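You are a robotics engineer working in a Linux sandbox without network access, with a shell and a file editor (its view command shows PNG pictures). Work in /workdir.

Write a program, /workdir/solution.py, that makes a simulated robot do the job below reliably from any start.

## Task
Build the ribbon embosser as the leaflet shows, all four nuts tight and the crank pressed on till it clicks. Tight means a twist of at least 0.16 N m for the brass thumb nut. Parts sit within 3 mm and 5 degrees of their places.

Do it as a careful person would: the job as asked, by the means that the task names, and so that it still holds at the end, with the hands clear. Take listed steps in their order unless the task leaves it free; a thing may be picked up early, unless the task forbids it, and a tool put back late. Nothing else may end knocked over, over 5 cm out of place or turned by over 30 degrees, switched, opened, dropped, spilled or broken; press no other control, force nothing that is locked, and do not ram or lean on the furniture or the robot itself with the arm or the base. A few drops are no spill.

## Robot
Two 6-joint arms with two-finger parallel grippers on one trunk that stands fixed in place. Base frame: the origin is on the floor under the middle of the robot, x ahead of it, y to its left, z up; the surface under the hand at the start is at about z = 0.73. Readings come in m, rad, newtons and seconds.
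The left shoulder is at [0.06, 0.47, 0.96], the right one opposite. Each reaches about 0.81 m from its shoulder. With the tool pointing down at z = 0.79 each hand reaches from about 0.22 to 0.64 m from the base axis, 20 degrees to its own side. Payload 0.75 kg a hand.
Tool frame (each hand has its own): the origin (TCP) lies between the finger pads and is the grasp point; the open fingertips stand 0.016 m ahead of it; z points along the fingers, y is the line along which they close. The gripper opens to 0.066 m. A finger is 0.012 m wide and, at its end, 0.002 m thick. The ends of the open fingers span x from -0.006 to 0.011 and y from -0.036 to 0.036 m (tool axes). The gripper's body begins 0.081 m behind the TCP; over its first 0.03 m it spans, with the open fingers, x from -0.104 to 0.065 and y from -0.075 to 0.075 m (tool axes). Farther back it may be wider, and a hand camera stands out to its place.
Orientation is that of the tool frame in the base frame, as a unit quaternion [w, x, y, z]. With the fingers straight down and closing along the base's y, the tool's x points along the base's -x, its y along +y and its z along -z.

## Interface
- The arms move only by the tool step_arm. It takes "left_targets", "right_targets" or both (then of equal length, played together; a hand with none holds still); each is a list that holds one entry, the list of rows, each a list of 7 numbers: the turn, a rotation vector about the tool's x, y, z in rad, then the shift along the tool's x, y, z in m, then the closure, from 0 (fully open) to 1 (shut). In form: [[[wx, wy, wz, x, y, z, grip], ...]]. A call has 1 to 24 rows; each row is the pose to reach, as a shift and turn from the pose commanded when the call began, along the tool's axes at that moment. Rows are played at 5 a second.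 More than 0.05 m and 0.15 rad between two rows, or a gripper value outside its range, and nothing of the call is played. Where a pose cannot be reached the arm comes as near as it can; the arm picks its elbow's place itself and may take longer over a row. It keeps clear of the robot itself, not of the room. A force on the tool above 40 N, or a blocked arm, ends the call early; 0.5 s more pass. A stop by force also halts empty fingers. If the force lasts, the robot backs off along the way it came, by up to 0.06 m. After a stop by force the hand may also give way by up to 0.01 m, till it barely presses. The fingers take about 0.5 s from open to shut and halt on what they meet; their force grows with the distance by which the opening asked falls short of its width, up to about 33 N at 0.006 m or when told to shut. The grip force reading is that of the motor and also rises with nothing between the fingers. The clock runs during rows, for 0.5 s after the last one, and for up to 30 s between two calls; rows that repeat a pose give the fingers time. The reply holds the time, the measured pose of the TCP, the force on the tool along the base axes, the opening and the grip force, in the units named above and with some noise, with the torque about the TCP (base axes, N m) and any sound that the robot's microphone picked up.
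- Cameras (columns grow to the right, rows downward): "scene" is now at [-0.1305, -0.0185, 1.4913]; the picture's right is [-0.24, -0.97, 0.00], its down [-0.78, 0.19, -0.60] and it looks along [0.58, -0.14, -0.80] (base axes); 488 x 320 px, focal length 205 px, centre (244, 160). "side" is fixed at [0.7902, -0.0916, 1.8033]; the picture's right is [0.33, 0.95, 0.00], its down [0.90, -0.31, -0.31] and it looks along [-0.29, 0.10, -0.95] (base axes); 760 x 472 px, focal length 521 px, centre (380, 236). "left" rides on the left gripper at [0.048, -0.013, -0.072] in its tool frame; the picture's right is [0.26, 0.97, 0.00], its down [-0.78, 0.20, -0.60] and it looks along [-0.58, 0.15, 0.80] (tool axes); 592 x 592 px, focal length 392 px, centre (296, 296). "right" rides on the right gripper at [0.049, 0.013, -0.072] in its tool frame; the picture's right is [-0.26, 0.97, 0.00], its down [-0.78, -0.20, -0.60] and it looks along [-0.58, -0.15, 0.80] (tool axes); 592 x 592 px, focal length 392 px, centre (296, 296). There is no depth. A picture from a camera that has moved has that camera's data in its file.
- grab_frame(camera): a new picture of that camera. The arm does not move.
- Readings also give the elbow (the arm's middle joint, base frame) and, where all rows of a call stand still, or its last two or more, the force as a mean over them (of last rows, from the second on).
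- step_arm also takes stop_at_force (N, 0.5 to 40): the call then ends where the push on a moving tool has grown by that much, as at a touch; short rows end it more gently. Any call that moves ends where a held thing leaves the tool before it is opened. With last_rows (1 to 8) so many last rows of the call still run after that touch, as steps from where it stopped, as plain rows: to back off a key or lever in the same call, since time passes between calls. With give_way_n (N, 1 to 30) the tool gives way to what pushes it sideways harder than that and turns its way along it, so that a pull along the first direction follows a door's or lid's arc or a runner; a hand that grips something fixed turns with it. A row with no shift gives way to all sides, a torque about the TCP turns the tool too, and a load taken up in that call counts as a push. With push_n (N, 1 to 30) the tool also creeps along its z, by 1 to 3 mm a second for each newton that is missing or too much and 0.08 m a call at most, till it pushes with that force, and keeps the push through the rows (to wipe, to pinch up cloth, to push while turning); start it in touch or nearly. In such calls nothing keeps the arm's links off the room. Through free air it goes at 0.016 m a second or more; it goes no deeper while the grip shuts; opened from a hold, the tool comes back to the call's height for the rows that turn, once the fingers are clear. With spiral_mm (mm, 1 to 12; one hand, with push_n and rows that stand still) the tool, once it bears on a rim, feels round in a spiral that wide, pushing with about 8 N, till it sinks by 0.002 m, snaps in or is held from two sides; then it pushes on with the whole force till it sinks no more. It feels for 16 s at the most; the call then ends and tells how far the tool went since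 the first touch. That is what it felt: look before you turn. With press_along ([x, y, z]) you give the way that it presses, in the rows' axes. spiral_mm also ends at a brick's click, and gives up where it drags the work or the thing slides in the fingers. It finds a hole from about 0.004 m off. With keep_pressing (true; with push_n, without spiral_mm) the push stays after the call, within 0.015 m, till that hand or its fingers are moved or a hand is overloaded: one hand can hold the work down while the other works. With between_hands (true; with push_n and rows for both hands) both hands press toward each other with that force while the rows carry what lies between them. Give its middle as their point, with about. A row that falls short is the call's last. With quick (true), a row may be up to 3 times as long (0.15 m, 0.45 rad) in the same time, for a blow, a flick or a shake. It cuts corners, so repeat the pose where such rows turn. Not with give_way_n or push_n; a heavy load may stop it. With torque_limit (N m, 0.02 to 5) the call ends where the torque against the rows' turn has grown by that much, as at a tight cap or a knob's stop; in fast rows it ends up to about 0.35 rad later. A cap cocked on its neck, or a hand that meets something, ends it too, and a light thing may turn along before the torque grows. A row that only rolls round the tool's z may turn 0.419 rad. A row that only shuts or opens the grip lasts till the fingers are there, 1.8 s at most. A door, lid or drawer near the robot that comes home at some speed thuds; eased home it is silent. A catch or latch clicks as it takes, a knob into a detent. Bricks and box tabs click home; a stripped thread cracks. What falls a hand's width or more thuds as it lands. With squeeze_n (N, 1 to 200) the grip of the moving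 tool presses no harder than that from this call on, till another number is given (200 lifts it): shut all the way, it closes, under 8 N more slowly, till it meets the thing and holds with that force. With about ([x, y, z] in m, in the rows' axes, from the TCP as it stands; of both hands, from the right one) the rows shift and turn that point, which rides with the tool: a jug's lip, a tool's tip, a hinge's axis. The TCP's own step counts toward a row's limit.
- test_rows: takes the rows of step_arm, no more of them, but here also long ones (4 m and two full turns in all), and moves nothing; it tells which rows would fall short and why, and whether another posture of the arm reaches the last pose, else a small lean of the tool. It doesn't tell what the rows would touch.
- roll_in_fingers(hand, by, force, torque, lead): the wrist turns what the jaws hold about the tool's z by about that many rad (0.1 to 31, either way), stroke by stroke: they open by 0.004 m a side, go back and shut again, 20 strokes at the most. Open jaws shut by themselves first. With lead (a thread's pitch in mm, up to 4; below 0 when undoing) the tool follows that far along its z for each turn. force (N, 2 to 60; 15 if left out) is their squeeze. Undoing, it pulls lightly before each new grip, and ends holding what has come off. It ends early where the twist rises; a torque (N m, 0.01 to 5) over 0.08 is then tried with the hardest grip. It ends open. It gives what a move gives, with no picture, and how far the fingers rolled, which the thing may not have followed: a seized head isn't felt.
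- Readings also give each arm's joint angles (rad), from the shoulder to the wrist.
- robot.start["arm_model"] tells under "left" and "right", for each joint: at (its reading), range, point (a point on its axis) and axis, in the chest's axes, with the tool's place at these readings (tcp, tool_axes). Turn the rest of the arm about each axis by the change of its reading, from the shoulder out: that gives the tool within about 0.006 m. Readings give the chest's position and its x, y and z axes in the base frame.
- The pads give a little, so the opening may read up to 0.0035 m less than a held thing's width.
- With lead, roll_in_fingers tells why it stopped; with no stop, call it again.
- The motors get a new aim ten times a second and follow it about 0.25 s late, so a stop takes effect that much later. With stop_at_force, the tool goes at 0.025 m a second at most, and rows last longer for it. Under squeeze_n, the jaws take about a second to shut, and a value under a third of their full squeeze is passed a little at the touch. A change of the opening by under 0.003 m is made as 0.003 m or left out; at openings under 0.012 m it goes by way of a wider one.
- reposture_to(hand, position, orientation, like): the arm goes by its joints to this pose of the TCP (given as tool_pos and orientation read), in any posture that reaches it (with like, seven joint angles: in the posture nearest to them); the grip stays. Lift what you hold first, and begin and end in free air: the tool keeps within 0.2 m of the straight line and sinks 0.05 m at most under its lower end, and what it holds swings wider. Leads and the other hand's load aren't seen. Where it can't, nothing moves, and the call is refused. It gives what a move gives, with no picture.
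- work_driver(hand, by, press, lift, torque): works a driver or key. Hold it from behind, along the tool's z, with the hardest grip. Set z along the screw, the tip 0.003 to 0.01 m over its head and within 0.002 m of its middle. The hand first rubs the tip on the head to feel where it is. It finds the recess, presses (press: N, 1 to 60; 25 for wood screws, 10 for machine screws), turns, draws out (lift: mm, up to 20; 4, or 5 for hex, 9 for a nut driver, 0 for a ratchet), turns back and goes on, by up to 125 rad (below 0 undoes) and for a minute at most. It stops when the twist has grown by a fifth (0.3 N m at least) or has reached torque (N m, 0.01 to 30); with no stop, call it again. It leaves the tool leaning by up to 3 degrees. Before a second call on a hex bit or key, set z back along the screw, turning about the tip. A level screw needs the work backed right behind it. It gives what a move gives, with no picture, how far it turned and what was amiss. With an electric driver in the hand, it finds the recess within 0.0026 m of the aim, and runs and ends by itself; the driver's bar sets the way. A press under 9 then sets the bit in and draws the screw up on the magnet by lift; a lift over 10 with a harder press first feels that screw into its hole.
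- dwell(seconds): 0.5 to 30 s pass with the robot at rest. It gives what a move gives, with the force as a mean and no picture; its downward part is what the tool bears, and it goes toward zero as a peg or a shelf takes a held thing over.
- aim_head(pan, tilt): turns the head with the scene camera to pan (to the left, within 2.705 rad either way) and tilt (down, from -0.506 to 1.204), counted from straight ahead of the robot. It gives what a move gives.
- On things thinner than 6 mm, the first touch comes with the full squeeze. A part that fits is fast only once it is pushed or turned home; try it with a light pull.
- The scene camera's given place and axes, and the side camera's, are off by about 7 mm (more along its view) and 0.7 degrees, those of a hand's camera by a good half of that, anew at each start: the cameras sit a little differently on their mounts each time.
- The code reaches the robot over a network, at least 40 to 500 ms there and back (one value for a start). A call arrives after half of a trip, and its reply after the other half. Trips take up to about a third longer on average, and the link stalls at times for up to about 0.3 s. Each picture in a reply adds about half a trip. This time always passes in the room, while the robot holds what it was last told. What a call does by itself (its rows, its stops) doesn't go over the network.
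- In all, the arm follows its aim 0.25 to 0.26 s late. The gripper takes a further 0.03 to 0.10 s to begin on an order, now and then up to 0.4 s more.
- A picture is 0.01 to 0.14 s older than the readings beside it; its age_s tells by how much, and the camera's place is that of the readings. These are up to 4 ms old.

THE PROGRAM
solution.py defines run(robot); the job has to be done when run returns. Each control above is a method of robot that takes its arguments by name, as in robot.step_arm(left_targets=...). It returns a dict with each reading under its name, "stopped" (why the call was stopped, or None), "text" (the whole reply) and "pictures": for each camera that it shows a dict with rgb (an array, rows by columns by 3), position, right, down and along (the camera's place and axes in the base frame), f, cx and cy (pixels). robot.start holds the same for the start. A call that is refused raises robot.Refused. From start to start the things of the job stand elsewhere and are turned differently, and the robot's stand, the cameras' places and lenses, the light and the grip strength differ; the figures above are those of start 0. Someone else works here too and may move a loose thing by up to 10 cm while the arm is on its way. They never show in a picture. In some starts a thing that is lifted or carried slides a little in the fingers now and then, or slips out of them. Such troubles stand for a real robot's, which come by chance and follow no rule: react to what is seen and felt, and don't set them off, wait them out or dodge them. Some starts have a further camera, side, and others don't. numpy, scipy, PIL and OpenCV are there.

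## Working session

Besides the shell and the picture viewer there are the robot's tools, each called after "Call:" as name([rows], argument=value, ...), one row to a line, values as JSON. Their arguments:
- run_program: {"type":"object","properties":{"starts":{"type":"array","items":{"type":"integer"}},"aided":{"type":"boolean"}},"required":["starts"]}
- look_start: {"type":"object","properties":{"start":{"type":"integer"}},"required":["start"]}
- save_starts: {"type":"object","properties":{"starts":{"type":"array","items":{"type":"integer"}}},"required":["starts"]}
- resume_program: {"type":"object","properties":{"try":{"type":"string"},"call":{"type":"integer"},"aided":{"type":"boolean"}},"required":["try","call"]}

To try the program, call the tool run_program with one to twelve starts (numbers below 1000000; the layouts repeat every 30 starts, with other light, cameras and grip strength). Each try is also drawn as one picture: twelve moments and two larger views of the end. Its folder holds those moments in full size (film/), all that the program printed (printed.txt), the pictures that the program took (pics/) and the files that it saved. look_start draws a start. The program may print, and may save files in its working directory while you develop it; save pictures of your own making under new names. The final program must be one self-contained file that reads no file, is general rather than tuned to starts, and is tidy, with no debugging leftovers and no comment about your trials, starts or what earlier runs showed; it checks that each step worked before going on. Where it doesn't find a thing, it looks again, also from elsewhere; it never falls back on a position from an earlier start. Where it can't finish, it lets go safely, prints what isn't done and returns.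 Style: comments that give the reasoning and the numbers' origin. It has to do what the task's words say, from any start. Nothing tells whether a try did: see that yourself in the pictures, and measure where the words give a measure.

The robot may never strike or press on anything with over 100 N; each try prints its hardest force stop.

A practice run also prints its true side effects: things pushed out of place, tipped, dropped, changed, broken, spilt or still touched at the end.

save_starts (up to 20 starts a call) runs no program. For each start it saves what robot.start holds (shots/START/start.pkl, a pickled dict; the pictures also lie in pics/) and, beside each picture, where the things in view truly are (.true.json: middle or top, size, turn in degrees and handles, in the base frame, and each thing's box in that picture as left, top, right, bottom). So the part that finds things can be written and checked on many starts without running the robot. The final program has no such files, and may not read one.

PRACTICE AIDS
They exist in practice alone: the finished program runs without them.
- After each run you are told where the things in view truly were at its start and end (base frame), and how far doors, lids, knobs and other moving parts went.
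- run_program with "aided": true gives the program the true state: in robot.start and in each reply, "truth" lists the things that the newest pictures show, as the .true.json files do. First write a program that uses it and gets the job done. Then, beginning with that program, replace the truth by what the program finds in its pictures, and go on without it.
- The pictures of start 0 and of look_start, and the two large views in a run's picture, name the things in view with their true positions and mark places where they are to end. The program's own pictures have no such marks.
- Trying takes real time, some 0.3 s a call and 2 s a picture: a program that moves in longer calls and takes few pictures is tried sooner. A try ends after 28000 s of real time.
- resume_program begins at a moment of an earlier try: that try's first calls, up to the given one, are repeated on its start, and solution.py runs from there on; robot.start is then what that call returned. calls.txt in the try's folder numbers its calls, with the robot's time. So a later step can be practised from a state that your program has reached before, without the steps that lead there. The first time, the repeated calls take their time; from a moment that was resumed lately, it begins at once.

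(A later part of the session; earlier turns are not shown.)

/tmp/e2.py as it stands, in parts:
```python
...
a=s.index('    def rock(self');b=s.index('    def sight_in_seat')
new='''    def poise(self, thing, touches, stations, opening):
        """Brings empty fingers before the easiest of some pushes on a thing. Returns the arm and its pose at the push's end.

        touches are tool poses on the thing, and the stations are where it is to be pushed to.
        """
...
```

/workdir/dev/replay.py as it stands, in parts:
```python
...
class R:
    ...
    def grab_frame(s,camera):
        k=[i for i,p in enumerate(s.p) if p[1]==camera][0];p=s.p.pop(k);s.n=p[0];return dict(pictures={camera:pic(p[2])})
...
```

View /tmp/a.png

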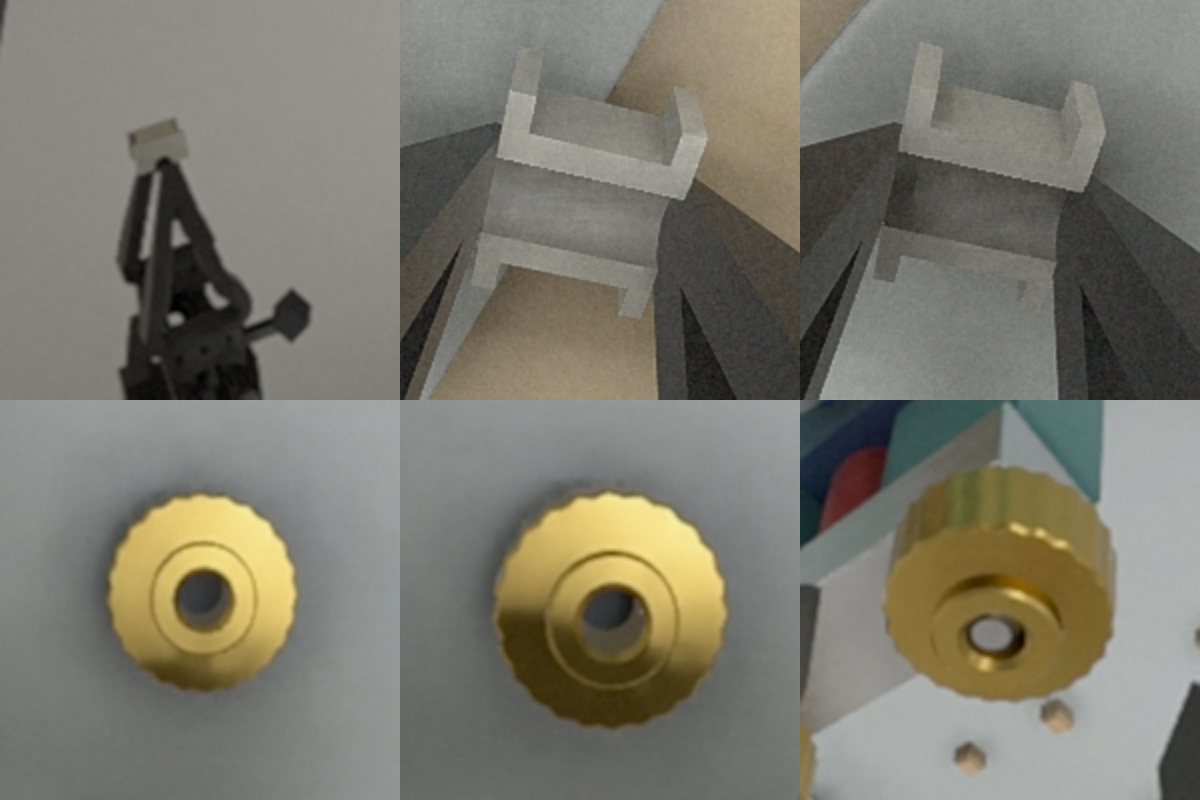

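```bash
cd /workdir; cat src/i_plan.py
```

```text
# ---------------------------------------------------------------- choosing arms and grips
# Most seats can only be reached with the hand leaning, and some parts lie on their sides or beyond
# the reach of the arm that has to fit them. So a part may be set down on the way and gripped anew.

APPROACH = 55 * MM          # the empty hand comes and goes along its fingers, from this far
GAPS = (20 * MM, 13 * MM, 7 * MM)   # how much wider than a part the fingers open, where there is room
STOPOVER_COST = 2.0


class Station:
    """A pose at which a part is taken or left; way leads from there into free air.

    The part may be turned from that pose by the slack, about each axis, if the hand needs it.
    Only firm grips will do at a seat; fall is how the part moves by itself once it is let go.
    """

    def __init__(self, T, way, cost=0.0, drop=0.0, slack=0.0, is_seat=False):
        self.pose, self.way, self.cost, self.drop, self.slack = T, way, cost, drop, slack
        self.is_seat, self.fall = is_seat, np.eye(4)

    def variants(self):
        turns = np.array(list(itertools.product((0, -1, 1), repeat=3)))[:27 if self.slack else 1]
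        return [Station(self.pose @ turn(v * self.slack), self.way, self.cost + 0.2 * np.abs(v) @ [0.5, 1, 1]) for v in turns]


def reach_costs(arm, grips, station, weight=0.0):
    """For each grip: how hard it is for the arm to work at a station, with that weight; infinite if it can't."""
    tools = station.pose @ grips
    costs = np.full(tools.shape[:-2], np.inf)
    wrists = tools[..., :3, 3] - HAND * tools[..., :3, 2]
    hopeful = (tools[..., 2, 2] < -0.1) & (np.linalg.norm(wrists - arm.shoulder[:3, 3], axis=-1) < 0.61)
    tools = tools[hopeful]
    q = arm.joints(np.array([tools, tools @ pose(-APPROACH * Z), pose(station.way) @ tools]))
    smooth = np.abs(q - q[0]).max((0, 2)) < 0.9
    # An upright hand is the surest, and a leaning one sees more with its camera on top.
    costs[hopeful] = (np.where(smooth, 2.5 * strain(q).max(0), np.inf) + 0.8 * (1 + tools[:, 2, 2])
                      + 0.15 * np.maximum(-tools[:, 2, 0], 0))
    # With a load on a nearly straight arm, the joints' friction reads as the 40 N at which the robot stops.
    costs[hopeful] += 0.7 * weight * np.maximum(1.15 - q[0, :, 2], 0) + 10 * arm.overload(station.pose[:3, 3], weight)
    return costs


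def approach(tools):
    return tools[..., None, :, :] @ np.array([pose(-back * Z) for back in APPROACH * np.linspace(0, 1, 7) ** 1.5])


def squeeze_costs(relief, tools, width, station):
    """For each tool pose: a cost for little room round the hand at a station, infinite for none.

    The fingers' inner faces need no margin, for the part between them guides them.
    """
    loaded = np.array([pose(share * station.way) for share in np.linspace(0, 1, 8) ** 1.5]) @ tools[:, None]
    costs = 0.3 * (relief.room(approach(tools), finger_points(min(width + GAPS[1], FULL_OPENING)), 0).min(1) < 0)
    for path, opening in ((approach(tools), width + GAPS[2]), (loaded, width + 3 * MM)):
        points = finger_points(opening)
        room = relief.room(path, points, 0).min(1)
        costs += np.where((room > 0) & (relief.room(path, BODY_POINTS, 1).min(1) > 0), 0, np.inf)
        costs += 0.15 * np.clip(1 - room / (3 * MM), 0, 1) + 0.2 * (relief.room(path, BODY_POINTS, 2).min(1) < 0)
        costs += 0.25 * (relief.room(path, points[points[:, 2] < 5 * MM], 1).min(1) < 0)
    return costs


def lift_off(kind, T, cost=0.0, way=None):
    return Station(T, (10 * MM + 0.15 * kind.radius) * Z if way is None else way, cost)


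def free_places(frame, relief, points, count):
    """Poses on the mat at which there is room for some points, chiefly between the two arms.

    They are on the mat's near half, for the far one has the cradles of the rollers and tables.
    """
    x, y, yaw = np.array(list(itertools.product(range(MAT[0] + 25, -55, 15), range(MAT[2] + 25, MAT[3] - 20, 20),
                                                np.arange(0, 360, 15) * DEG))).T
    poses = spins(2, yaw)
    poses[:, :3, 3] = np.c_[x, y, np.full(len(x), MAT_TOP)] * MM
    poses = frame @ poses
    poses = poses[np.argsort(np.abs(poses[:, 1, 3]) + poses[:, 0, 3] / 2 + 0.2 * np.random.default_rng(0).random(len(x)))[:4000]]
    points = apply(poses, points)
    level = apply(frame, MAT_TOP * MM * Z)[2] + relief.rise(points)
    free = (np.abs(relief.at(points) - level) < 2 * MM) & (relief.at(points, relief.grown[2]) < level + 14 * MM)
    return poses[free.all(1)][:count]


def stopovers(frame, relief, thing, any_side=False):
    """Places for a part to rest: upright or as it lies, or else on any side on which it is steady."""
    kind = thing.kind
    sides = {0, kind.lying(thing.pose)[0], *(kind.steady if any_side else ())}
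    return [lift_off(kind, place @ kind.rests[side], 1.0 * (side > 0)) for side in sides
            for place in free_places(frame, relief, apply(kind.rests[side], kind.points), 50 if side else 150)]


def topplings(frame, relief, thing):
    """Places to let go of a part on an edge, so that it falls onto another side, to which no grip would turn it."""
    kind, stations = thing.kind, []
    for side in set(kind.steady) - {kind.lying(thing.pose)[0]}:
        rest = kind.rests[side]
        tips = [turn((angle - 12 * DEG) * axis, pivot) for angle, axis, pivot in kind.brinks(rest)]
        tips = [tip for tip in tips if apply(tip @ rest, kind.solid.corners)[:, 2].min() > -1 * MM]
        points = apply(np.array([np.eye(4), *tips]) @ rest, kind.points[::2]).reshape(-1, 3)
        for place, tip in zip(free_places(frame, relief, points, 120), itertools.cycle(tips)):
            stations.append(lift_off(kind, place @ tip @ rest, 3 * STOPOVER_COST + 2.0 * (side > 0)))
            stations[-1].fall = place @ inv(place @ tip)
    return stations


def plan(arms, relief, thing, goals, stops=(), direct=True):
    """The cheapest chain of moves that takes a thing to one of the goals, by a stop unless it may go direct.

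    Returns its cost and its first move: (arm, grip's number, symmetry's number, where to). Room is
    costly to check, so it is only checked for chains that would otherwise be the best.
    """
    kind = thing.kind
    stations = [lift_off(kind, thing.pose, way=thing.way_out), *stops, *goals]
    first_goal = 1 + len(stops)
    first_reach = len(stations) if direct else first_goal
    variants = np.array([[reach_costs(arm, kind.grips, station, kind.weight) for arm in arms] for station in stations], np.float32)
    costs = variants.min(-1) + (kind.grip_costs + thing.setbacks) / 2        # by station, arm and grip
    costs[np.ix_([station.is_seat for station in stations], range(len(arms)), ~kind.firm)] = np.inf
    fees, checked = np.array([station.cost for station in stations]), {}
    while True:
        to_go = np.array([np.inf] * first_goal + [0] * len(goals))
        for _ in range(3):
            arrive = costs + (to_go + fees)[:, None, None]
            arrive[0] = np.inf
            leave = (costs[:first_goal] + arrive.min(0)).reshape(first_goal, -1)
            leave[0] = (costs[0] + arrive[:first_reach].min(0)).ravel()
            to_go[:first_goal] = leave.min(1) + STOPOVER_COST
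        if not np.isfinite(to_go[0]):
            return np.inf, None
        chain, here = [], 0
        while here < first_goal:
            a, g = np.unravel_index(leave[here].argmin(), costs.shape[1:])
            chain += [(here, a, g), (int(arrive[:None if here else first_reach, a, g].argmin()), a, g)]
            here = chain[-1][0]
        unchecked = set(chain) - set(checked)
        if not unchecked:
            _, a, g = chain[0]
            return to_go[0] - STOPOVER_COST, (arms[a], g, checked[chain[0]], stations[chain[1][0]])
        for key in unchecked:
            station, g, own = stations[key[0]], key[2], variants[key]
            possible = np.isfinite(own)
            before = own.min()
            own[possible] += squeeze_costs(relief, station.pose @ kind.grips[g, possible], kind.widths[g], station)
            checked[key] = own.argmin()
            costs[key] += own.min() - before


def destination(arm, relief, stations, width):
    """The best of the stations for what the arm holds, as it holds it: (station, the part's pose there)."""
    thing, in_hand = arm.held
    grips = thing.kind.symmetries @ inv(in_hand)
    places = [(station, variant) for station in stations for variant in station.variants()
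              if relief.room(pose(variant.way) @ variant.pose, thing.kind.points, 0) > 0]
    costs = np.array([reach_costs(arm, grips, variant, thing.kind.weight) + variant.cost for _, variant in places])
    best = np.inf, None, None
    for k in np.argsort(costs, axis=None):
        (station, variant), symmetry = places[k // len(grips)], k % len(grips)
        if costs.flat[k] >= best[0]:
            break
        cost = costs.flat[k] + squeeze_costs(relief, variant.pose @ grips[[symmetry]], width, variant)[0]
        if cost < best[0]:
            best = cost, station, variant.pose @ thing.kind.symmetries[symmetry]
    return best[1:]


def widest_opening(relief, tool, width):
    """How far the fingers may open round a part of that width."""
    for gap in GAPS:
        opening = min(width + gap, FULL_OPENING)
        if relief.room(approach(tool), finger_points(opening), 0).min() > 1 * MM:
            break
    return opening
```

```bash
cd /workdir; cp solution.py /tmp/sol050.py; cat > solution.py <<'E'
def run(robot):
    s=robot.start
    print({k:s[k] for k in ('left_gripper_width','left_finger_force','left_tool_pos','left_orientation')})
    robot.grab_frame(camera='left')
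    for g in (0.0,0.5,1.0,0.0):
        r=robot.step_arm(left_targets=[[[0,0,0,0,0,0,g]]])
        print(g,r['left_gripper_width'])
        robot.grab_frame(camera='left')
E
cat src/f_arm.py | sed -n 95,222p
```

```text
    def read(self, reply):
        # The position is read more finely than the joints, and these more finely than the quaternion.
        q = np.array(reply[self.side + "_joint angles"])[[0, 1, 3, 4, 5, 6]]
        q[[0, 3, 5]] *= -self.sign
        self.q = self.readings_for(pose(reply[self.side + "_tool_pos"], self.by_readings(q)[:3, :3]))
        self.width = reply[self.side + "_gripper_width"]
        self.reply = reply
        self.clicked |= any(sound in reply.get("text", "") for sound in ("click", "snap"))

    def reposture(self, q):
        """Goes to a posture by an absolute command, from which the relative ones then count."""
        T = self.by_readings(q)
        like = np.insert(q * np.where(np.isin(range(6), (0, 3, 5)), -self.sign, 1), 2, 0)
        self.read(self.robot.reposture_to(hand=self.side, position=T[:3, 3].tolist(), like=like.tolist(),
                                          orientation=np.roll(Rotation.from_matrix(T[:3, :3]).as_quat(), 1).tolist()))
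        self.origin = self.command = self.aim = q
        self.adrift = False

    def divided(self, path, step, angle):
        """A joint path with points put in, so that the tool moves and turns no more than that between two."""
        fine = [path[0]]
        for a, b in zip(path, path[1:]):
            poses = self.by_readings(np.linspace(a, b, 5))
            moves = np.array([apart(A, B) for A, B in zip(poses, poses[1:])]).max(0) * 4
            fine += list(np.linspace(a, b, int(np.ceil(max(moves[0] / step, moves[1] / angle, 1))) + 1)[1:])
        return np.array(fine)

    def play(self, commands, **options):
        """Sends joint commands as rows."""
        commands = self.divided([self.origin, *np.minimum(commands, HIGHEST + [0.05, 0, 0.1, 0.1, 0.09, 0.07])], 0.047, 0.14)[1:]
        grip = float(np.clip(1 - self.opening / FULL_OPENING, 0, 1))
        for k in range(0, len(commands), 24):
            rows = [[*to_twist(T).tolist(), grip] for T in inv(self.by_readings(self.origin)) @ self.by_readings(commands[k:k + 24])]
            self.read(self.robot.step_arm(**{self.side + "_targets": [rows]}, **options))
            self.origin = self.command = commands[k:k + 24][-1]
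            if self.reply["stopped"] or "out of reach" in self.reply["text"]:
                self.origin = self.aim = self.q         # the robot now counts from where it is
                self.command, self.adrift = self.q + self.lead(self.q)[0], True
                raise Stopped("the %s arm: %s" % (self.side, self.reply["stopped"] or "out of reach"))

    def lead(self, q):
        """What a command must add to a joint angle against sag, and against friction while it grows.

        Both were measured by moving the joints to and fro; the shoulder's grow with the reach.
        """
        reach = 0.306 * np.sin(q[1] + 0.196) + FOREARM * np.sin(q[1] + q[2])
        sag = [0, -37 * reach, -8.5 * np.sin(q[1] + q[2]), 6.5 * np.sin(q[3]) * np.sin(q[4]), 0, 0]
        lead = np.array([sag, [3.0, 4 + 24 * reach, 7.5, 3.0, 3.5, 3.0]]) * 1e-3 + self.trim
        if self.held and self.held[0].kind.weight:
            lead[0] += self.slopes(q)[:, 2] * self.held[0].kind.weight / STIFFNESS
        return lead

    def follow(self, *legs, free=True, wait=0, **options):
        """Moves along joint paths, each given with the length of its rows, after waiting so many rows for the fingers.

        Friction acts like play in each joint, so the command leads in the direction of travel.
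        What is still missing at the end of a move in free air goes to improve the lead.
        """
        commands, last = [self.command] * wait, self.q
        for path, step in legs:
            for q in self.divided([last, *path], step, 4 * step)[1:]:
                self.push = np.clip(self.push + (q - last) / 0.002, -1, 1)
                sag, friction = self.lead(q)
                commands.append(q + sag + self.push * friction)
                last = q
        self.aim = last
        self.play(commands + commands[-1:] * (len(commands) > 2), **options)
        if free:
            rest = np.clip(self.aim - self.q, -0.012, 0.012)
            limits = np.array([[6, 30, 25, 8, 12, 6], [1.5, 6, 4, 1.5, 2, 1.5]]) * 1e-3
            self.trim = np.clip(self.trim + [0.55 * rest, 0.15 * self.push * rest], -limits, limits)

    def line(self, T, start=None):
        """The joint path that takes the tool straight to a pose."""
        start = self.pose if start is None else start
        distance, angle = apart(start, T)
        shares = np.linspace(0, 1, int(max(distance / (8 * MM), angle / 0.06)) + 2)
        path = self.joints(np.array([between(start, T, share) for share in shares]))
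        if (path < LOWEST - 0.06).any() or (path > HIGHEST + 0.02).any() or np.abs(np.diff(path, axis=0)).max() > 0.6:
            raise Trouble("a straight move would leave the %s arm's reach" % self.side)
        return path[1:]

    def reach(self, T):
        """Goes the last short way to a pose, and makes up for what it misses."""
        self.follow((self.line(T), GENTLE * 1.5), free=False)
        if apart(self.pose, T)[0] > 1.5 * MM:
            self.follow((self.line(T), GENTLE), free=False)

    def draw_back(self):
        """Takes the fingers away from what they were at, slowly at first."""
        near = self.pose @ pose(-15 * MM * Z)
        far = self.joints(self.pose @ pose(-APPROACH * Z))
        self.follow((self.line(near), GENTLE * 1.5), ([far] if strain(far) < np.inf else [], SLOW), free=not self.adrift)

    def slopes(self, q):
        """How fast the fingertips shift and turn with each joint: six rows of six."""
        T, moved = self.tool(q), self.tool(q + 1e-5 * np.eye(6))
        turns = Rotation.from_matrix(moved[:, :3, :3] @ T[:3, :3].T).as_rotvec()
        return np.c_[apply(moved, TIP[None])[:, 0] - apply(T, TIP), turns] / 1e-5

    def leaning(self, T, force, torque=(0, 0, 0), rows=4):
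        """Commands under which the fingertips, held back at a pose, come to exert a force and a torque.

        Merely aiming beyond the pose would also push sideways, since the joints yield unequally.
        """
        self.aim = self.joints(T)
        bend = self.slopes(self.aim) @ np.r_[force, torque] / STIFFNESS
        sag, friction = self.lead(self.aim)
        self.push = np.clip(bend / friction, -1, 1)
        return list(np.linspace(self.command, self.aim + sag + self.push * friction + bend, rows + 1)[1:])

    def press(self, T, force, torque=(0, 0, 0)):
        self.play(self.leaning(T, force, torque))

    def grip(self, opening, squeeze=200):
        """Opens the fingers that far, or shuts them with 0; a squeeze of 200 N stands for all they have."""
        self.opening = opening
        self.play([self.command] * 2, squeeze_n=squeeze)

    def look(self):
        """A picture from the hand, with the calibrated pose of the camera and the fingers masked."""
        view = View(self.robot.grab_frame(camera=self.side)["pictures"][self.side])
        self.q = view.q = self.readings_for(view.given @ inv(self.stated_mount))
        view.camera = self.pose @ self.mount
        view.hand = fingers(self.width), self.pose
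        view.free = 1.0 - cv2.dilate(view.cover(*view.hand), np.ones((7, 7))).astype(np.float32)
        self.last_view = view
        return view
```

Call:
resume_program(try="050_start482", call=116)

```text
start 482: the program ran to its end; ended at 283 s after 9 calls; force stops 0; side effects: none; picture: runs/051_start482/film.png
truly, at the start (base frame, m): white lower bearing middle [0.364, 0.317, 0.746], turned -75.0 degrees; black middle bearing middle [0.302, 0.292, 0.756], turned 118.0 degrees; blue upper bearing middle [0.304, 0.218, 0.752], turned 18.0 degrees; red buffer spring middle [0.545, 0.308, 0.749], turned -65.0 degrees; bridge bar middle [0.328, -0.303, 0.744], turned 148.0 degrees; feed table middle [0.597, -0.155, 0.764], turned -90.0 degrees; white lower bearing middle [0.409, 0.036, 0.746], turned 140.0 degrees; black middle bearing middle [0.352, 0.266, 0.756], turned 54.0 degrees; blue upper bearing middle [0.651, 0.266, 0.752], turned -35.0 degrees; red buffer spring middle [0.413, 0.269, 0.749], turned 81.0 degrees; bridge bar middle [0.371, -0.157, 0.744], turned 21.0 degrees; feed table middle [0.69, -0.365, 0.755], turned -10.0 degrees; black plain roller middle [0.501, 0.212, 0.756], turned 0.0 degrees; brass pattern roller middle [0.586, 0.201, 0.756], turned 0.0 degrees; brass thumb nut middle [0.298, -0.213, 0.745], turned 2.0 degrees; brass thumb nut middle [0.411, -0.239, 0.745], turned -95.0 degrees
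truly, at the end (base frame, m): white lower bearing middle [0.322, -0.001, 0.746], turned -140.0 degrees; black middle bearing middle [0.302, 0.292, 0.756], turned 118.0 degrees; blue upper bearing middle [0.304, 0.218, 0.752], turned 18.0 degrees; red buffer spring middle [0.545, 0.308, 0.749], turned -65.0 degrees; bridge bar middle [0.328, -0.303, 0.744], turned 148.0 degrees; feed table middle [0.597, -0.155, 0.764], turned -90.0 degrees; white lower bearing middle [0.507, 0.062, 0.772], turned 91.0 degrees; black middle bearing middle [0.352, 0.266, 0.756], turned 54.0 degrees; blue upper bearing middle [0.651, 0.266, 0.752], turned -35.0 degrees; red buffer spring middle [0.413, 0.269, 0.749], turned 81.0 degrees; bridge bar middle [0.371, -0.157, 0.744], turned 21.0 degrees; feed table middle [0.69, -0.365, 0.755], turned -10.0 degrees; black plain roller middle [0.501, 0.212, 0.756], turned 0.0 degrees; brass pattern roller middle [0.586, 0.201, 0.756], turned 0.0 degrees; brass thumb nut middle [0.298, -0.213, 0.745], turned 2.0 degrees; brass thumb nut middle [0.411, -0.239, 0.745], turned -95.0 degrees
{'left_gripper_width': 0.0435, 'left_finger_force': 0.1, 'left_tool_pos': [0.3323, 0.0103, 0.8117], 'left_orientation': [-0.011, 0.565, 0.824, 0.043]}
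0.0 0.0659
0.5 0.033
1.0 0.0223
0.0 0.0659
```

```bash
cd /workdir; cp /tmp/sol050.py solution.py; ls runs/051_start482/pics | grep png; python3 -c "
import cv2,numpy as np,glob
fs=sorted(f for f in glob.glob('runs/051_start482/pics/*left.png'))[-5:]
r=lambda x:cv2.resize((255*(x/255)**.7).astype('uint8'),(500,500),interpolation=cv2.INTER_CUBIC)
t=[r(cv2.imread(f)[100:400,130:430]) for f in fs];t+=[t[0]*0]*(6-len(t))
cv2.imwrite('/tmp/a.png',np.vstack([np.hstack(t[:3]),np.hstack(t[3:])]))"
```

```text
145_left.png
147_left.png
150_left.png
152_left.png
154_left.png
```

View /tmp/a.png

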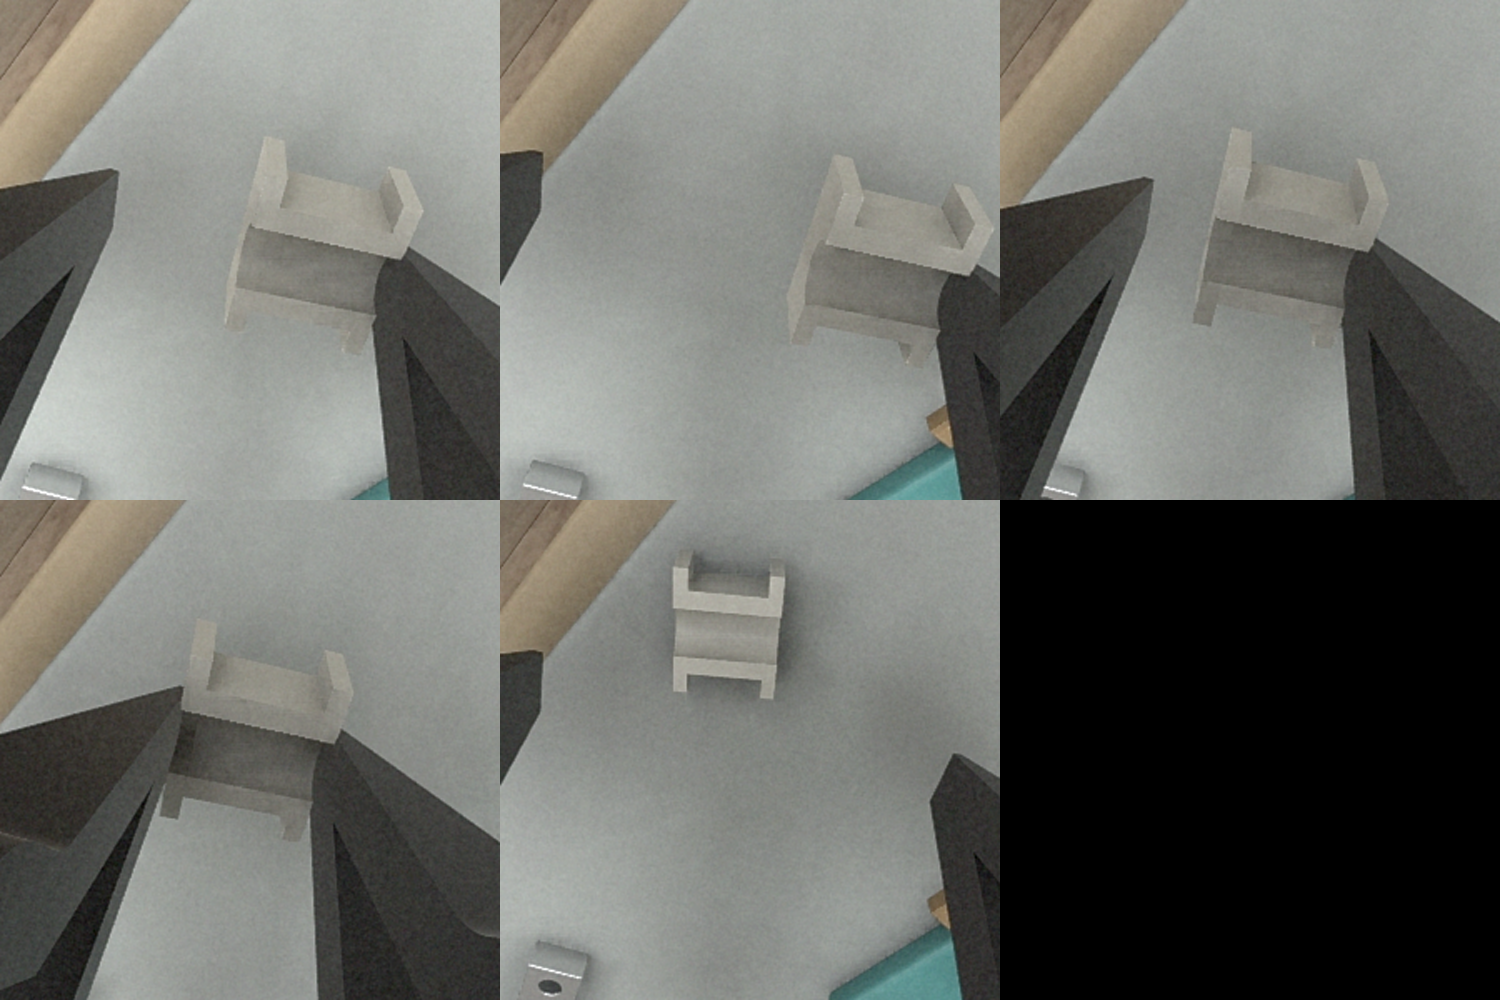

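```bash
cd /workdir; cat src/l_seats.py
```

```text
# ---------------------------------------------------------------- seating parts

HOVER = 14 * MM         # a part is lined up this far short of its seat's mouth
POKES = np.array([(0, 0), (0, 0), (0, 0), (1, 0), (-1, 0), (0, 1), (0, -1), (0, 0), (1, 1), (-1, -1), (1, -1), (-1, 1)]) * 1.1 * MM


class Seat:
    """Where a part belongs in the frame.

    It comes in along -axis and meets the mouth depth mm before it is home. Where the fingers can't
    follow it so far, it is let go one of the drops short of home, or turned: see releases, which
    are (drop in mm, turn, cost).
    """

    def __init__(self, kind, name, place, depth, drops=(0,), releases=(), axis=Z, axes=None, slack=0):
        self.kind, self.name, self.pose = kind, name, pose(np.array(place) * MM, axes)
        self.depth, self.axis, self.slack = depth * MM, axis, slack * DEG
        self.releases = [*((drop, np.eye(4), drop / 25) for drop in drops), *releases]

    def takes(self, T):
        """Whether a part at that pose in the frame is home: the task's 3 mm and 5 degrees, and less along the way in."""
        own_axis = self.axis @ self.pose[:3, :3]
        centre = own_axis * (self.kind.middle @ own_axis)
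        off, lean = apply(T, centre) - apply(self.pose, centre), np.linalg.norm(swing(T[:3, :3] @ own_axis, self.axis))
        right_way_round = self.kind is not BRASS or T[1, 1] > 0
        return abs(off @ self.axis) < 2.2 * MM and np.linalg.norm(off) < 3 * MM and lean < 5 * DEG and right_way_round

    def stations(self, frame):
        stations = []
        for drop, twist, cost in self.releases:
            # A table that leans to one side comes from farther out and a little to the other, to get past the nuts.
            aside = abs(twist[1, 2]) * np.sign(twist[:3, 2]) * [25 * MM, -6 * MM, 0]
            way = frame[:3, :3] @ ((self.depth + HOVER - drop * MM) * self.axis + aside)
            stations.append(Station(frame @ pose(drop * MM * self.axis) @ self.pose @ twist, way, cost, drop * MM, self.slack, True))
        return stations


def table_tilts(outward):
    """Leaning by these angles, a foot finds its socket corner first, and the fingers have room at the end of their reach."""
    return [(4.5, turn(x * DEG * X) @ turn(outward * 6 * DEG * Y), abs(x) / 25) for x in (-6, 6, -11, 11, -16, 16)]


RAIL = np.array([0, -36, 43]) * MM          # on the outer face of a feed table's right rail
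RAIL_TOUCHES = np.array([turn(-pitch * DEG * X, RAIL) @ tool         # shut fingertips against that face
                         for pitch, x, angle in itertools.product(range(16, 41, 6), (-22, -14, 0, 14, 22), range(-36, 37, 3))
                         for tool, *_ in pinches(RAIL / MM + x * X, Z, 0, Y, [angle], -4.9 * abs(np.sin(angle * DEG)))])
PEG = 12 * MM               # a spring meets its peg this far from home
TOUCHES = combined(spins(2, SPINS), np.array([      # for pushing along -z, with the fingertips' leading corners abreast of the origin
    tool for lean in range(0, 51, 10) for tool, *_ in pinches(
        (-4.9 * min(lean / 20, 1) * np.cos(lean * DEG), 0, 4.9 * np.sin(lean * DEG)), Y, 0, -Z, [lean])]))
SIDES = (("left", POST_Y), ("right", -POST_Y))
SEATS = [*(Seat(WHITE, side + " white bearing", (0, y, SLOT_FLOOR), 83, (0, 10, 20)) for side, y in SIDES),
         Seat(PLAIN, "black roller", (0, 0, 38.5), 74, (0, 3)),
         *(Seat(BLACK, side + " black bearing", (0, y, 38.8), 69, (0, 8, 16)) for side, y in SIDES),
         Seat(BRASS, "brass roller", (0, 0, 72.4), 40, (0, 3)),
         *(Seat(BLUE, side + " blue bearing", (0, y, 72.8), 35, (0, 5, 10, 16)) for side, y in SIDES),
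         *(Seat(SPRING, side + " spring", (0, y, 87), 21, (6,)) for side, y in SIDES),
         *(Seat(BAR, side + " bridge bar", (0, y, POST_TOP), 23.3, (0, 6)) for side, y in SIDES),
         *(Seat(NUT, "%s %s nut" % (end, side), (x, y, 119), 12.1, (4.5,)) for side, y in SIDES
           for end, x in (("far", STUD_X), ("near", -STUD_X))),
         *(Seat(TRAY, end + " feed table", (i * SOCKET_X, 0, SOCKET_FLOOR), 11.5, (), table_tilts(i), slack=2)
           for end, i in (("far", 1), ("near", -1))),
         Seat(CRANK, "crank", (0, -98.4, 72.4), 18.3, (), [(1, turn(-i * a * DEG * Y), a / 200) for a in range(50, 141, 10) for i in (1, -1)],
              -Y, turn(90 * DEG * Y)[:3, :3])]


def bear_down(arm, tool, axis, forces, enough):
    """Pushes the hand against an axis towards a pose, harder step by step, till it is low enough. Returns its height then."""
    def height():
        return (arm.pose - tool)[:3, 3] @ axis

    for force in forces:
        if height() > enough:
            arm.press(pose(height() * axis) @ tool, -force * axis)
    reached = height()
    arm.press(arm.pose, 0 * axis)
    return reached


class Fitter(Handler):
    """In these methods home is the part's pose in the frame, and heights count from there along the seat's axis."""

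    def line_up(self, arm, seat, home, height):
        """Brings the held part to that height, and returns the frame as seen from there."""
        view = arm.look()
        self.check_hold(arm, view)
        frame = self.frame_as_seen(arm, view, seat.pose[:3, 3] + seat.depth * seat.axis)
        self.bring(arm, frame @ pose(height * seat.axis) @ home)
        return frame

    def enter(self, arm, seat, home):
        """Gets the held part into the mouth of its seat. Returns the frame as seen from there.

        Each move ends up to a millimetre or so aside, which is about what the chamfers forgive. So
        the part is tried lightly, lest it turn in the fingers, and if it lands on the rim, anew.
        """
        across = np.array([X, np.cross(seat.axis, X)])
        self.line_up(arm, seat, home, seat.depth + 9 * MM)
        for aside in POKES:
            frame = self.line_up(arm, seat, home, seat.depth + 5 * MM)
            axis, mouth = frame[:3, :3] @ seat.axis, frame @ pose(aside @ across + seat.depth * seat.axis) @ home
            for _ in range(3):
                if np.linalg.norm(np.cross(self.bring(arm, pose(3 * MM * axis) @ mouth, GENTLE), axis)) < 0.7 * MM:
                    break
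            self.bring(arm, pose(-4.5 * MM * axis) @ mouth, GENTLE, free=False)
            for force in (2.5, 5, None):
                if (mouth - arm.pose @ arm.held[1])[:3, 3] @ axis > 3.3 * MM:
                    return frame
                if force:
                    arm.press(arm.pose, -force * axis)
            self.bring(arm, pose(11 * MM * axis) @ mouth, free=False)
        raise Trouble("the %s doesn't go in" % seat.name)

    def insert(self, arm, seat, home, drop):
        """Slides the held part into its seat, till it is drop short of home."""
        end = drop if drop else -2 * MM
        frame = self.enter(arm, seat, home)
        axis = frame[:3, :3] @ seat.axis
        for height in [*np.arange(seat.depth - 14 * MM, end + 5 * MM, -18 * MM), end]:
            before = arm.pose
            short = -self.bring(arm, frame @ pose(height * seat.axis) @ home, GENTLE, free=False) @ axis
            if short > 7 * MM and (before - arm.pose)[:3, 3] @ axis < 2 * MM:
                raise Trouble("the %s sticks on its way in" % seat.name)

    def watch(self, watcher, arm, seat):
        """Corrects the held part's pose by the other hand's picture. Returns its pose in the frame."""
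        view = watcher.look()
        view.camera = self.frame @ inv(self.frame_as_seen(watcher, view, seat.pose[:3, 3])) @ view.camera
        if not self.check_hold(arm, view, ((1.2, 1.2), (2, (3, 7, 3))), arm.solids()[1:2]):
            raise Trouble("the %s isn't seen from the other side" % seat.kind.name)
        return inv(self.frame) @ arm.held[0].pose

    def plant(self, arm, seat, home, drop):
        """Sets a feed table's foot into its socket, watched by the other hand, for the plate hides the foot.

        The leaning foot comes down off centre, so that its lowest corner is sure to get in, and
        then slides into that corner of the socket.
        """
        watcher, thing = self.other(arm), arm.held[0]
        self.check_hold(arm, arm.look())
        self.look_at(watcher, apply(self.frame, seat.pose[:3, 3] + 30 * MM * Z), 0.16, 50 * DEG, 0, alone=False,
                     shown=apply(self.frame @ pose(seat.depth * Z) @ home, thing.kind.points[::3]))
        lean = home[:3, 2] * [1, 1, 0]
        corner, touch = np.sign(lean), seat.depth + np.abs(lean) @ [10 * MM, 15 * MM, 0]
        goal, bias, in_hand = home, np.zeros(3), arm.held[1]

        def move(aside, height):
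            self.bring(arm, self.frame @ pose(bias + aside * MM * corner + height * Z) @ goal, GENTLE, free=height > touch)

        for away in (1.2, 1.2, 0.5, 2.0, 0.5, 1.2):
            for height in (touch + 6 * MM, touch + 3 * MM):
                # Turning the hand costs reach, so the part keeps what it is turned amiss, up to the slack.
                amiss = to_twist(inv(home) @ self.watch(watcher, arm, seat))[:3]
                goal = home @ turn(np.clip(amiss, -seat.slack / 2, seat.slack / 2))
                move(-away, height)
            move(-away, touch - 3.5 * MM)
            move(0.3, seat.depth - 3 * MM)
            off = self.watch(watcher, arm, seat)[:3, 3] - home[:3, 3]
            if off[2] < touch - 2.5 * MM:       # else it is on the rim, and pushing on would roll it in the fingers
                move(-0.5, drop - 0.5 * MM)
                off = self.watch(watcher, arm, seat)[:3, 3] - home[:3, 3]
            if off[2] < max(touch - 6.8 * MM, seat.depth - 2.5 * MM) and np.abs(off[:2]).max() < 3 * MM:        # no rim is under the foot
                break
            if apart(in_hand, arm.held[1])[1] > 10 * DEG:       # the pinch on the rail won't last
                raise Trouble("the %s has rolled in the fingers" % thing.kind.name)
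            move(0, touch + 7 * MM)
            bias = np.clip(bias - 0.6 * off * [1, 1, 0], -2.5 * MM, 2.5 * MM)
        else:
            raise Trouble("the %s doesn't go in" % seat.name)
        # From 8 degrees on it may stay wedged, so the loosened lower finger tips it back, on a lever of 45 mm.
        toward_hand = -home[1, 2] * np.sign(arm.pose[1, 2])
        if toward_hand > 8 * DEG:
            arm.grip(arm.width + 5 * MM)
            arm.follow((arm.line(pose((2 * MM + 45 * MM * (toward_hand - 6 * DEG)) * Z) @ arm.pose), GENTLE), free=False)

    def poise(self, thing, touches, stations, opening):
        """Brings empty fingers before the easiest of some pushes on a thing. Returns the arm and its pose at the push's end.

        touches are tool poses on the thing, and the stations are where it is to be pushed to.
        """
        relief, options = self.relief([thing]), []
        for arm, station in itertools.product(self.arms, stations):
            costs = reach_costs(arm, touches, station)
            for tool, cost in zip(station.pose @ touches[costs < np.inf], costs[costs < np.inf]):
                options.append((cost + squeeze_costs(relief, tool[None], opening, station)[0], arm, tool, station.way))
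        cost, arm, tool, way = min(options, key=lambda option: option[0], default=(np.inf, None, None, None))
        if not np.isfinite(cost):
            raise Trouble("neither hand gets at the %s" % thing.kind.name)
        self.park(self.other(arm))
        arm.opening = opening
        self.travel(arm, arm.joints(pose(way) @ tool))
        arm.reach(pose(way) @ tool)
        return arm, tool

    def rock(self, thing, seat):
        """Frees a feed table that has wedged leaning in its socket. Returns the arm that did so.

        Shut fingers push the lower rail from the side, or the higher from above; part of the way will do.
        """
        stations = []
        for symmetry in TRAY.symmetries:
            now, freed = thing.pose @ symmetry, between(thing.pose, self.frame @ seat.pose, 0.6) @ symmetry
            end, start = np.array([(0, 2, 0), (0, -6, 0)] if now[2, 1] > 0 else [(0, 12, 5), (0, 12, 15)]) * MM
            stations.append(Station(freed @ pose(end), apply(now, RAIL + start) - apply(freed, RAIL + end)))
        arm, tool = self.poise(thing, RAIL_TOUCHES, stations, 0)
        before = arm.pose
        arm.follow((arm.line(tool), GENTLE), free=False)
        arm.follow((arm.line(before, tool), SLOW))
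        return arm

    def start_on_peg(self, arm, seat, home, drop):
        """Pushes the held spring far enough onto its tight peg to stay there; leaning fingers get no farther between the posts."""
        self.line_up(arm, seat, home, seat.depth + 6 * MM)
        frame = self.line_up(arm, seat, home, seat.depth)
        axis, goal = frame[:3, :3] @ seat.axis, frame @ home @ inv(arm.held[1])
        self.bring(arm, frame @ pose((PEG - 2 * MM) * seat.axis) @ home, GENTLE, free=False)
        if bear_down(arm, goal, axis, (3, 6, 9, 12), drop) > PEG - 2.5 * MM:
            raise Trouble("the %s doesn't find its peg" % seat.name)

    def tamp(self, thing, seat, firmly=False):
        """Pushes a spring home with a fingertip on either side of its bore. Returns the arm that did so."""
        top = Station(self.frame @ seat.pose @ pose(19.8 * MM * Z), (PEG + 8 * MM) * Z)
        arm, tool = self.poise(thing, TOUCHES, [top], 8 * MM)
        frame = self.frame_as_seen(arm, arm.look(), seat.pose[:3, 3] + seat.depth * Z)
        tool, axis = frame @ inv(self.frame) @ tool, frame[:3, 2]
        arm.reach(pose(PEG * axis) @ tool)
        with contextlib.suppress(Stopped):      # friction adds to the force read, which may then pass the robot's limit
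            arm.follow((arm.line(tool), GENTLE), free=False)
            bear_down(arm, tool, axis, (9, 14, 18, 22), -4 * MM if firmly else -0.5 * MM)
        arm.follow((arm.line(pose(top.way) @ tool), SLOW), free=False)
        return arm

    def sight_in_seat(self, arm, view, thing, seat, highest):
        """The fit of a part somewhere on its way into a seat; its pose is given in the frame."""
        frame = self.frame_as_seen(arm, view, seat.pose[:3, 3])
        others, angles = self.neighbours(thing, frame), np.array([2, 8 if seat.kind is CRANK else 2, 2]) * DEG
        guesses = [frame @ pose(height * seat.axis) @ seat.pose for height in np.arange(0, highest + 1 * MM, 4 * MM)]
        if seat.kind is TRAY:       # or leaning as far as the socket lets it
            guesses += [frame @ seat.pose @ from_twist(np.array([x * DEG, y * DEG, 0, 0, 0, 3 * MM]))
                        for x, y in itertools.product((-15, -8, 0, 8, 15), (-6, 0, 6))]
        if seat.kind is CRANK:      # or drooping as far as its loose bore lets it, which is most at the shaft's tip
            guesses += [T @ turn(max(6, 4 * k) * DEG * Z, 13 * MM * Y) for k, T in enumerate(guesses)]
        fit = max((find(view, thing.kind.solid, T, spread(T, 1.5 * MM, angles, frame[:3, :3]), others) for T in guesses),
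                  key=lambda fit: (fit.score - 0.2) * np.sqrt(fit.count))
        fit.pose = inv(frame) @ fit.pose
        return fit

    def end_for_end(self, T):
        """The seated brass roller's pose, turned round if a look at both its ends plainly shows the long one on the left."""
        T, evidence = self.frame @ T, 0.0
        for arm in self.arms[::-1]:
            if evidence < 8:        # a picture errs by up to 4
                with contextlib.suppress(Trouble):
                    view = self.look_at(arm, apply(T, arm.sign * 80 * MM * Y), 0.15, 60 * DEG)
                    evidence += long_end_first([view], T, [(FRAME, self.frame)] + self.built())
        return inv(self.frame) @ T @ turn((evidence < -8) * np.pi * Z)

    def inspect(self, arm, thing, seat, highest):
        """Looks for a part in its seat, up to some height, from several sides if need be.

        Returns its pose in the frame, or None. The frame's own edges make an empty seat score up to 0.44.
        """
        best = None
        for heading in (None, 0, 0.7, -0.7):
            thing.pose = self.frame @ seat.pose
            view = arm.look() if heading is None else self.look_at(arm, thing.middle, 0.15, 45 * DEG, heading)
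            fit = self.sight_in_seat(arm, view, thing, seat, highest)
            if fit.score > 0.47 and fit.count > 60:
                if seat.takes(fit.pose):
                    return self.end_for_end(fit.pose) if seat.kind is BRASS else fit.pose
                best = fit if best is None or fit.score > best.score else best
        return best and best.pose
```

```bash
cd /workdir; export OMP_NUM_THREADS=1; python3 dev/at.py 050_start466 645 830 /tmp/a.png 300; sed -n 1,94p src/f_arm.py; grep -n "def look_at" -A32 src/h_bench.py; grep -n "def park" -A22 src/h_bench.py;  grep -n "class Thing" -A22 src/*.py
```

```text
117 117


# ---------------------------------------------------------------- the arms
# Joints: waist, shoulder, elbow, forearm roll, wrist pitch, wrist roll. Lengths and ranges are those
# of robot.start["arm_model"], the ranges less a margin for the commands' lead.

UPPER_ARM, FOREARM, HAND = np.array([0.0595, 0, 0.3]), 0.3, 0.1998
LOWEST = np.array([-3.0, -1.7, 0.45, -2.95, 0.15, -2.98])      # short of a straight elbow and wrist
HIGHEST = np.array([3.0, 1.22, 3.0, 2.95, 2.1, 2.98])
FAST, SLOW, GENTLE = 35 * MM, 10 * MM, 3 * MM                   # a row's length, at five rows a second
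STIFFNESS = np.array([65, 240, 240, 50, 50, 8.0])             # N m / rad, from torque readings against lag


class Trouble(Exception):
    """Something didn't go as planned; whoever catches this looks again and tries anew."""


class Stopped(Trouble):
    """The robot ended a move early."""


def strain(q):
    """A cost for postures near the ends of the joints' ranges, infinite beyond them."""
    room = np.minimum(q - LOWEST, HIGHEST - q)
    cost = (np.clip(1 - room / [0.2, 0.1, 0.35, 0.3, 0.35, 0.2], 0, 1) ** 2).sum(-1)
    return np.where((room >= 0).all(-1), cost, np.inf)


class Arm:
    """Poses are where the tool truly is: the readings with the calibrated errors taken out."""

    def __init__(self, robot, side):
        self.robot, self.side, self.sign = robot, side, 1 if side == "left" else -1
        chest = pose(robot.start["chest position"], np.array(robot.start["chest axes"]).T)
        self.shoulder = chest @ pose(robot.start["arm_model"][side]["point"][1])
        self.errors = np.zeros(12)          # offsets of the six joints, then a twist of the fingers
        self.mount = from_twist(np.array(CAMERA_MOUNTS[side]))
        self.trim = np.zeros((2, 6))        # what has been learnt about sag and friction, see lead
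        self.push = np.zeros(6)             # where each command stands in its joint's play, -1 to 1
        self.opening, self.last_view = FULL_OPENING, None
        self.held, self.taken_from = None, None     # a thing with its pose in the hand; its pose at the grasp
        self.clicked = False                # whether a click was heard since this was last reset
        self.read(robot.start)
        self.origin = self.command = self.aim = self.q      # rows count from the origin
        self.adrift = False                 # whether a stop has made the origin unsure
        self.stated_mount = inv(self.by_readings(self.q)) @ View(robot.start["pictures"][side]).given

    def by_readings(self, q):
        q = np.moveaxis(q, -1, 0)
        return (self.shoulder @ spins(2, q[0]) @ spins(1, q[1]) @ pose(UPPER_ARM) @ spins(1, q[2]) @ pose(FOREARM * Z)
                @ spins(2, q[3]) @ spins(1, q[4]) @ spins(2, q[5]) @ pose(HAND * Z))

    def readings_for(self, T):
        """The joint readings for a pose, elbow up; out of reach, the elbow comes out straight."""
        T = inv(self.shoulder) @ T
        x, y, z = np.moveaxis(T[..., :3, 3] - HAND * T[..., :3, 2], -1, 0)
        upper, kink = np.linalg.norm(UPPER_ARM), np.arctan2(UPPER_ARM[0], UPPER_ARM[2])
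        bend = np.arccos(np.clip((x * x + y * y + z * z - upper ** 2 - FOREARM ** 2) / (2 * upper * FOREARM), -1, 1))
        waist = np.arctan2(y, x)
        lean = np.arctan2(np.hypot(x, y), z) - np.arctan2(FOREARM * np.sin(bend), upper + FOREARM * np.cos(bend))
        W = spins(1, -lean - bend) @ spins(2, -waist) @ T
        return np.stack([waist, lean - kink, bend + kink, np.arctan2(W[..., 1, 2], W[..., 0, 2]),
                         np.arccos(np.clip(W[..., 2, 2], -1, 1)), np.arctan2(W[..., 2, 1], -W[..., 2, 0])], -1)

    def tool(self, q, errors=None):
        errors = self.errors if errors is None else errors
        return self.by_readings(q + errors[:6]) @ from_twist(errors[6:])

    def joints(self, T):
        q = self.readings_for(T @ inv(from_twist(self.errors[6:]))) - self.errors[:6]
        q[..., 2] -= 1.0 * (q[..., 2] + self.errors[2] < 0.2)         # keep what is out of reach out of range
        return (q + np.pi) % (2 * np.pi) - np.pi

    @property
    def pose(self):
        return self.tool(self.q)

    def bearing(self, point):
        """The direction in which the shoulder sees a point."""
        toward = point - self.shoulder[:3, 3]
        return np.arctan2(toward[..., 1], toward[..., 0])

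    def overload(self, point, weight):
        """By how many N m a weight at that point is more than the shoulder can raise; it can still hold and lower it.

        The shoulder's friction grows with the load, and stalls it with the brass roller 0.68 m out.
        """
        return np.maximum(weight * np.linalg.norm((point - self.shoulder[:3, 3])[..., :2], axis=-1) - 3.33, 0)

    def solids(self):
        """The hand's body, its fingers, and what they hold, with their poses."""
        T = self.pose
        return [(BODY, T), (fingers(self.width), T)] + ([(self.held[0].kind.solid, T @ self.held[1])] if self.held else [])

112:    def look_at(self, arm, target, distance, elevation, heading=0.0, alone=True, shown=None):
113-        arm.opening = FULL_OPENING
114-        relief = self.relief(moving=None if alone else arm)
115-        self.travel(arm, self.viewpoint(arm, target, distance, elevation, heading, relief, shown), alone)
116-        return arm.look()
117-
118-    # ------------------------------------------------------------ the frame, and calibration
119-
120-    def spot_frame(self):
121-        """Sets the frame roughly: it is the largest teal patch within reach that the head sees."""
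122-        for pan, tilt in ((0, 0.9), (0.4, 0.9), (-0.4, 0.9), (0, 0.6)):
123-            self.robot.aim_head(pan=pan, tilt=tilt)
124-            view = View(self.robot.grab_frame(camera="scene")["pictures"]["scene"])
125-            r, g, b = np.moveaxis(cv2.blur(view.rgb, (3, 3)) + 5, 2, 0)
126-            teal = (np.minimum(g, b) > 1.35 * r) & (np.abs(np.log(b / g)) < 0.22)
127-            _, _, stats, centres = cv2.connectedComponentsWithStats(teal.astype(np.uint8))
128-            places = view.on_level(centres, TABLE_HEIGHT + 0.04)
129-            areas = stats[:, 4] * (np.linalg.norm(places - view.camera[:3, 3], axis=1) / view.f) ** 2
130-            areas[0] = 0
131-            areas[(np.abs(places[:, :2] - [0.5, 0]) > [0.25, 0.45]).any(1)] = 0
132-            if areas.max() > 0.008:         # half of its base plate
133-                self.frame = pose([*places[areas.argmax(), :2], TABLE_HEIGHT - TABLE_TOP * MM])
134-                return
135-        raise Trouble("the frame is nowhere to be seen")
136-
137-    def mount_camera(self, arm):
138-        """Finds where the camera sits on the hand, from the fingers at three openings."""
139-        prior = spread(np.eye(4), np.array([3, 3, 5.5]) * MM, 0.5 * DEG)
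140-        usual, error, good = inv(from_twist(np.array(CAMERA_MOUNTS[arm.side]))), np.eye(4), 0
141-        for opening in (FULL_OPENING, 40 * MM, 14 * MM, FULL_OPENING, 50 * MM, 28 * MM):
142-            arm.grip(opening)
143-            view = arm.look()
144-            view.camera, view.free = np.eye(4), np.ones_like(view.free)
58:    def parking(arm):
59-        """High on its own side, where the other arm never comes."""
60-        return arm.joints(pose([0.31, 0.46 * arm.sign, 1.03]) @ DOWN)
61-
62-    def other(self, arm):
63-        return self.arms[arm is self.arms[0]]
64-
65-    def is_parked(self, arm):
66-        return np.abs(arm.q - self.parking(arm)).max() < 0.1
67-
68:    def park(self, arm):
69-        if not self.is_parked(arm):
70-            self.travel(arm, self.parking(arm), alone=False)
71-
72-    def travel(self, arm, q, alone=True):
73-        if alone:
74-            self.park(self.other(arm))
75-        out, *onward = route(arm, self.relief(moving=None if alone else arm), q, self.sweep(arm))
76-        if arm.adrift:
77-            arm.follow(out, free=False)
78-            arm.reposture(arm.q + arm.lead(arm.q)[0])
79-            arm.follow(*onward)
80-        else:
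81-            arm.follow(out, *onward)
82-
83-    def viewpoint(self, arm, target, distance, elevation, heading, relief, shown=None):
84-        """A free posture from which the hand camera sees a point, about as asked.
85-
86-        heading is the direction of view, counted from that in which the shoulder sees the point.
87-        If there are points to be shown, it matters more that the frame hides few of them.
88-        """
89-        bearing = arm.bearing(target)
90-        swivel, lean, roll, farther = np.array(list(itertools.product(
src/h_bench.py:9:class Thing:
src/h_bench.py-10-    def __init__(self, kind, T):
src/h_bench.py-11-        self.kind, self.pose = kind, T
src/h_bench.py-12-        self.seat = None                                # once fitted: its pose in the frame
src/h_bench.py-13-        self.way_out = None                             # if it has stuck in its seat: the way into free air
src/h_bench.py-14-        self.votes, self.views, self.guesses = 0.0, [], []      # what speaks for its being there
src/h_bench.py-15-        self.setbacks = np.zeros(len(kind.grips))       # by grip: a cost for having failed
src/h_bench.py-16-
src/h_bench.py-17-    @property
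src/h_bench.py-18-    def middle(self):
src/h_bench.py-19-        return apply(self.pose, self.kind.middle)
src/h_bench.py-20-
src/h_bench.py-21-
src/h_bench.py-22-class Bench:
src/h_bench.py-23-    def __init__(self, robot):
src/h_bench.py-24-        self.robot = robot
src/h_bench.py-25-        self.arms = [Arm(robot, side) for side in ("left", "right")]
src/h_bench.py-26-        self.frame = None
src/h_bench.py-27-        self.things, self.busy_with = [], None
src/h_bench.py-28-        self.dice = np.random.default_rng(0)
src/h_bench.py-29-        self.sightings = []         # of the frame: (arm, joints, its pose in the camera, weights)
src/h_bench.py-30-        self.frame_in_doubt = False
src/h_bench.py-31-
```

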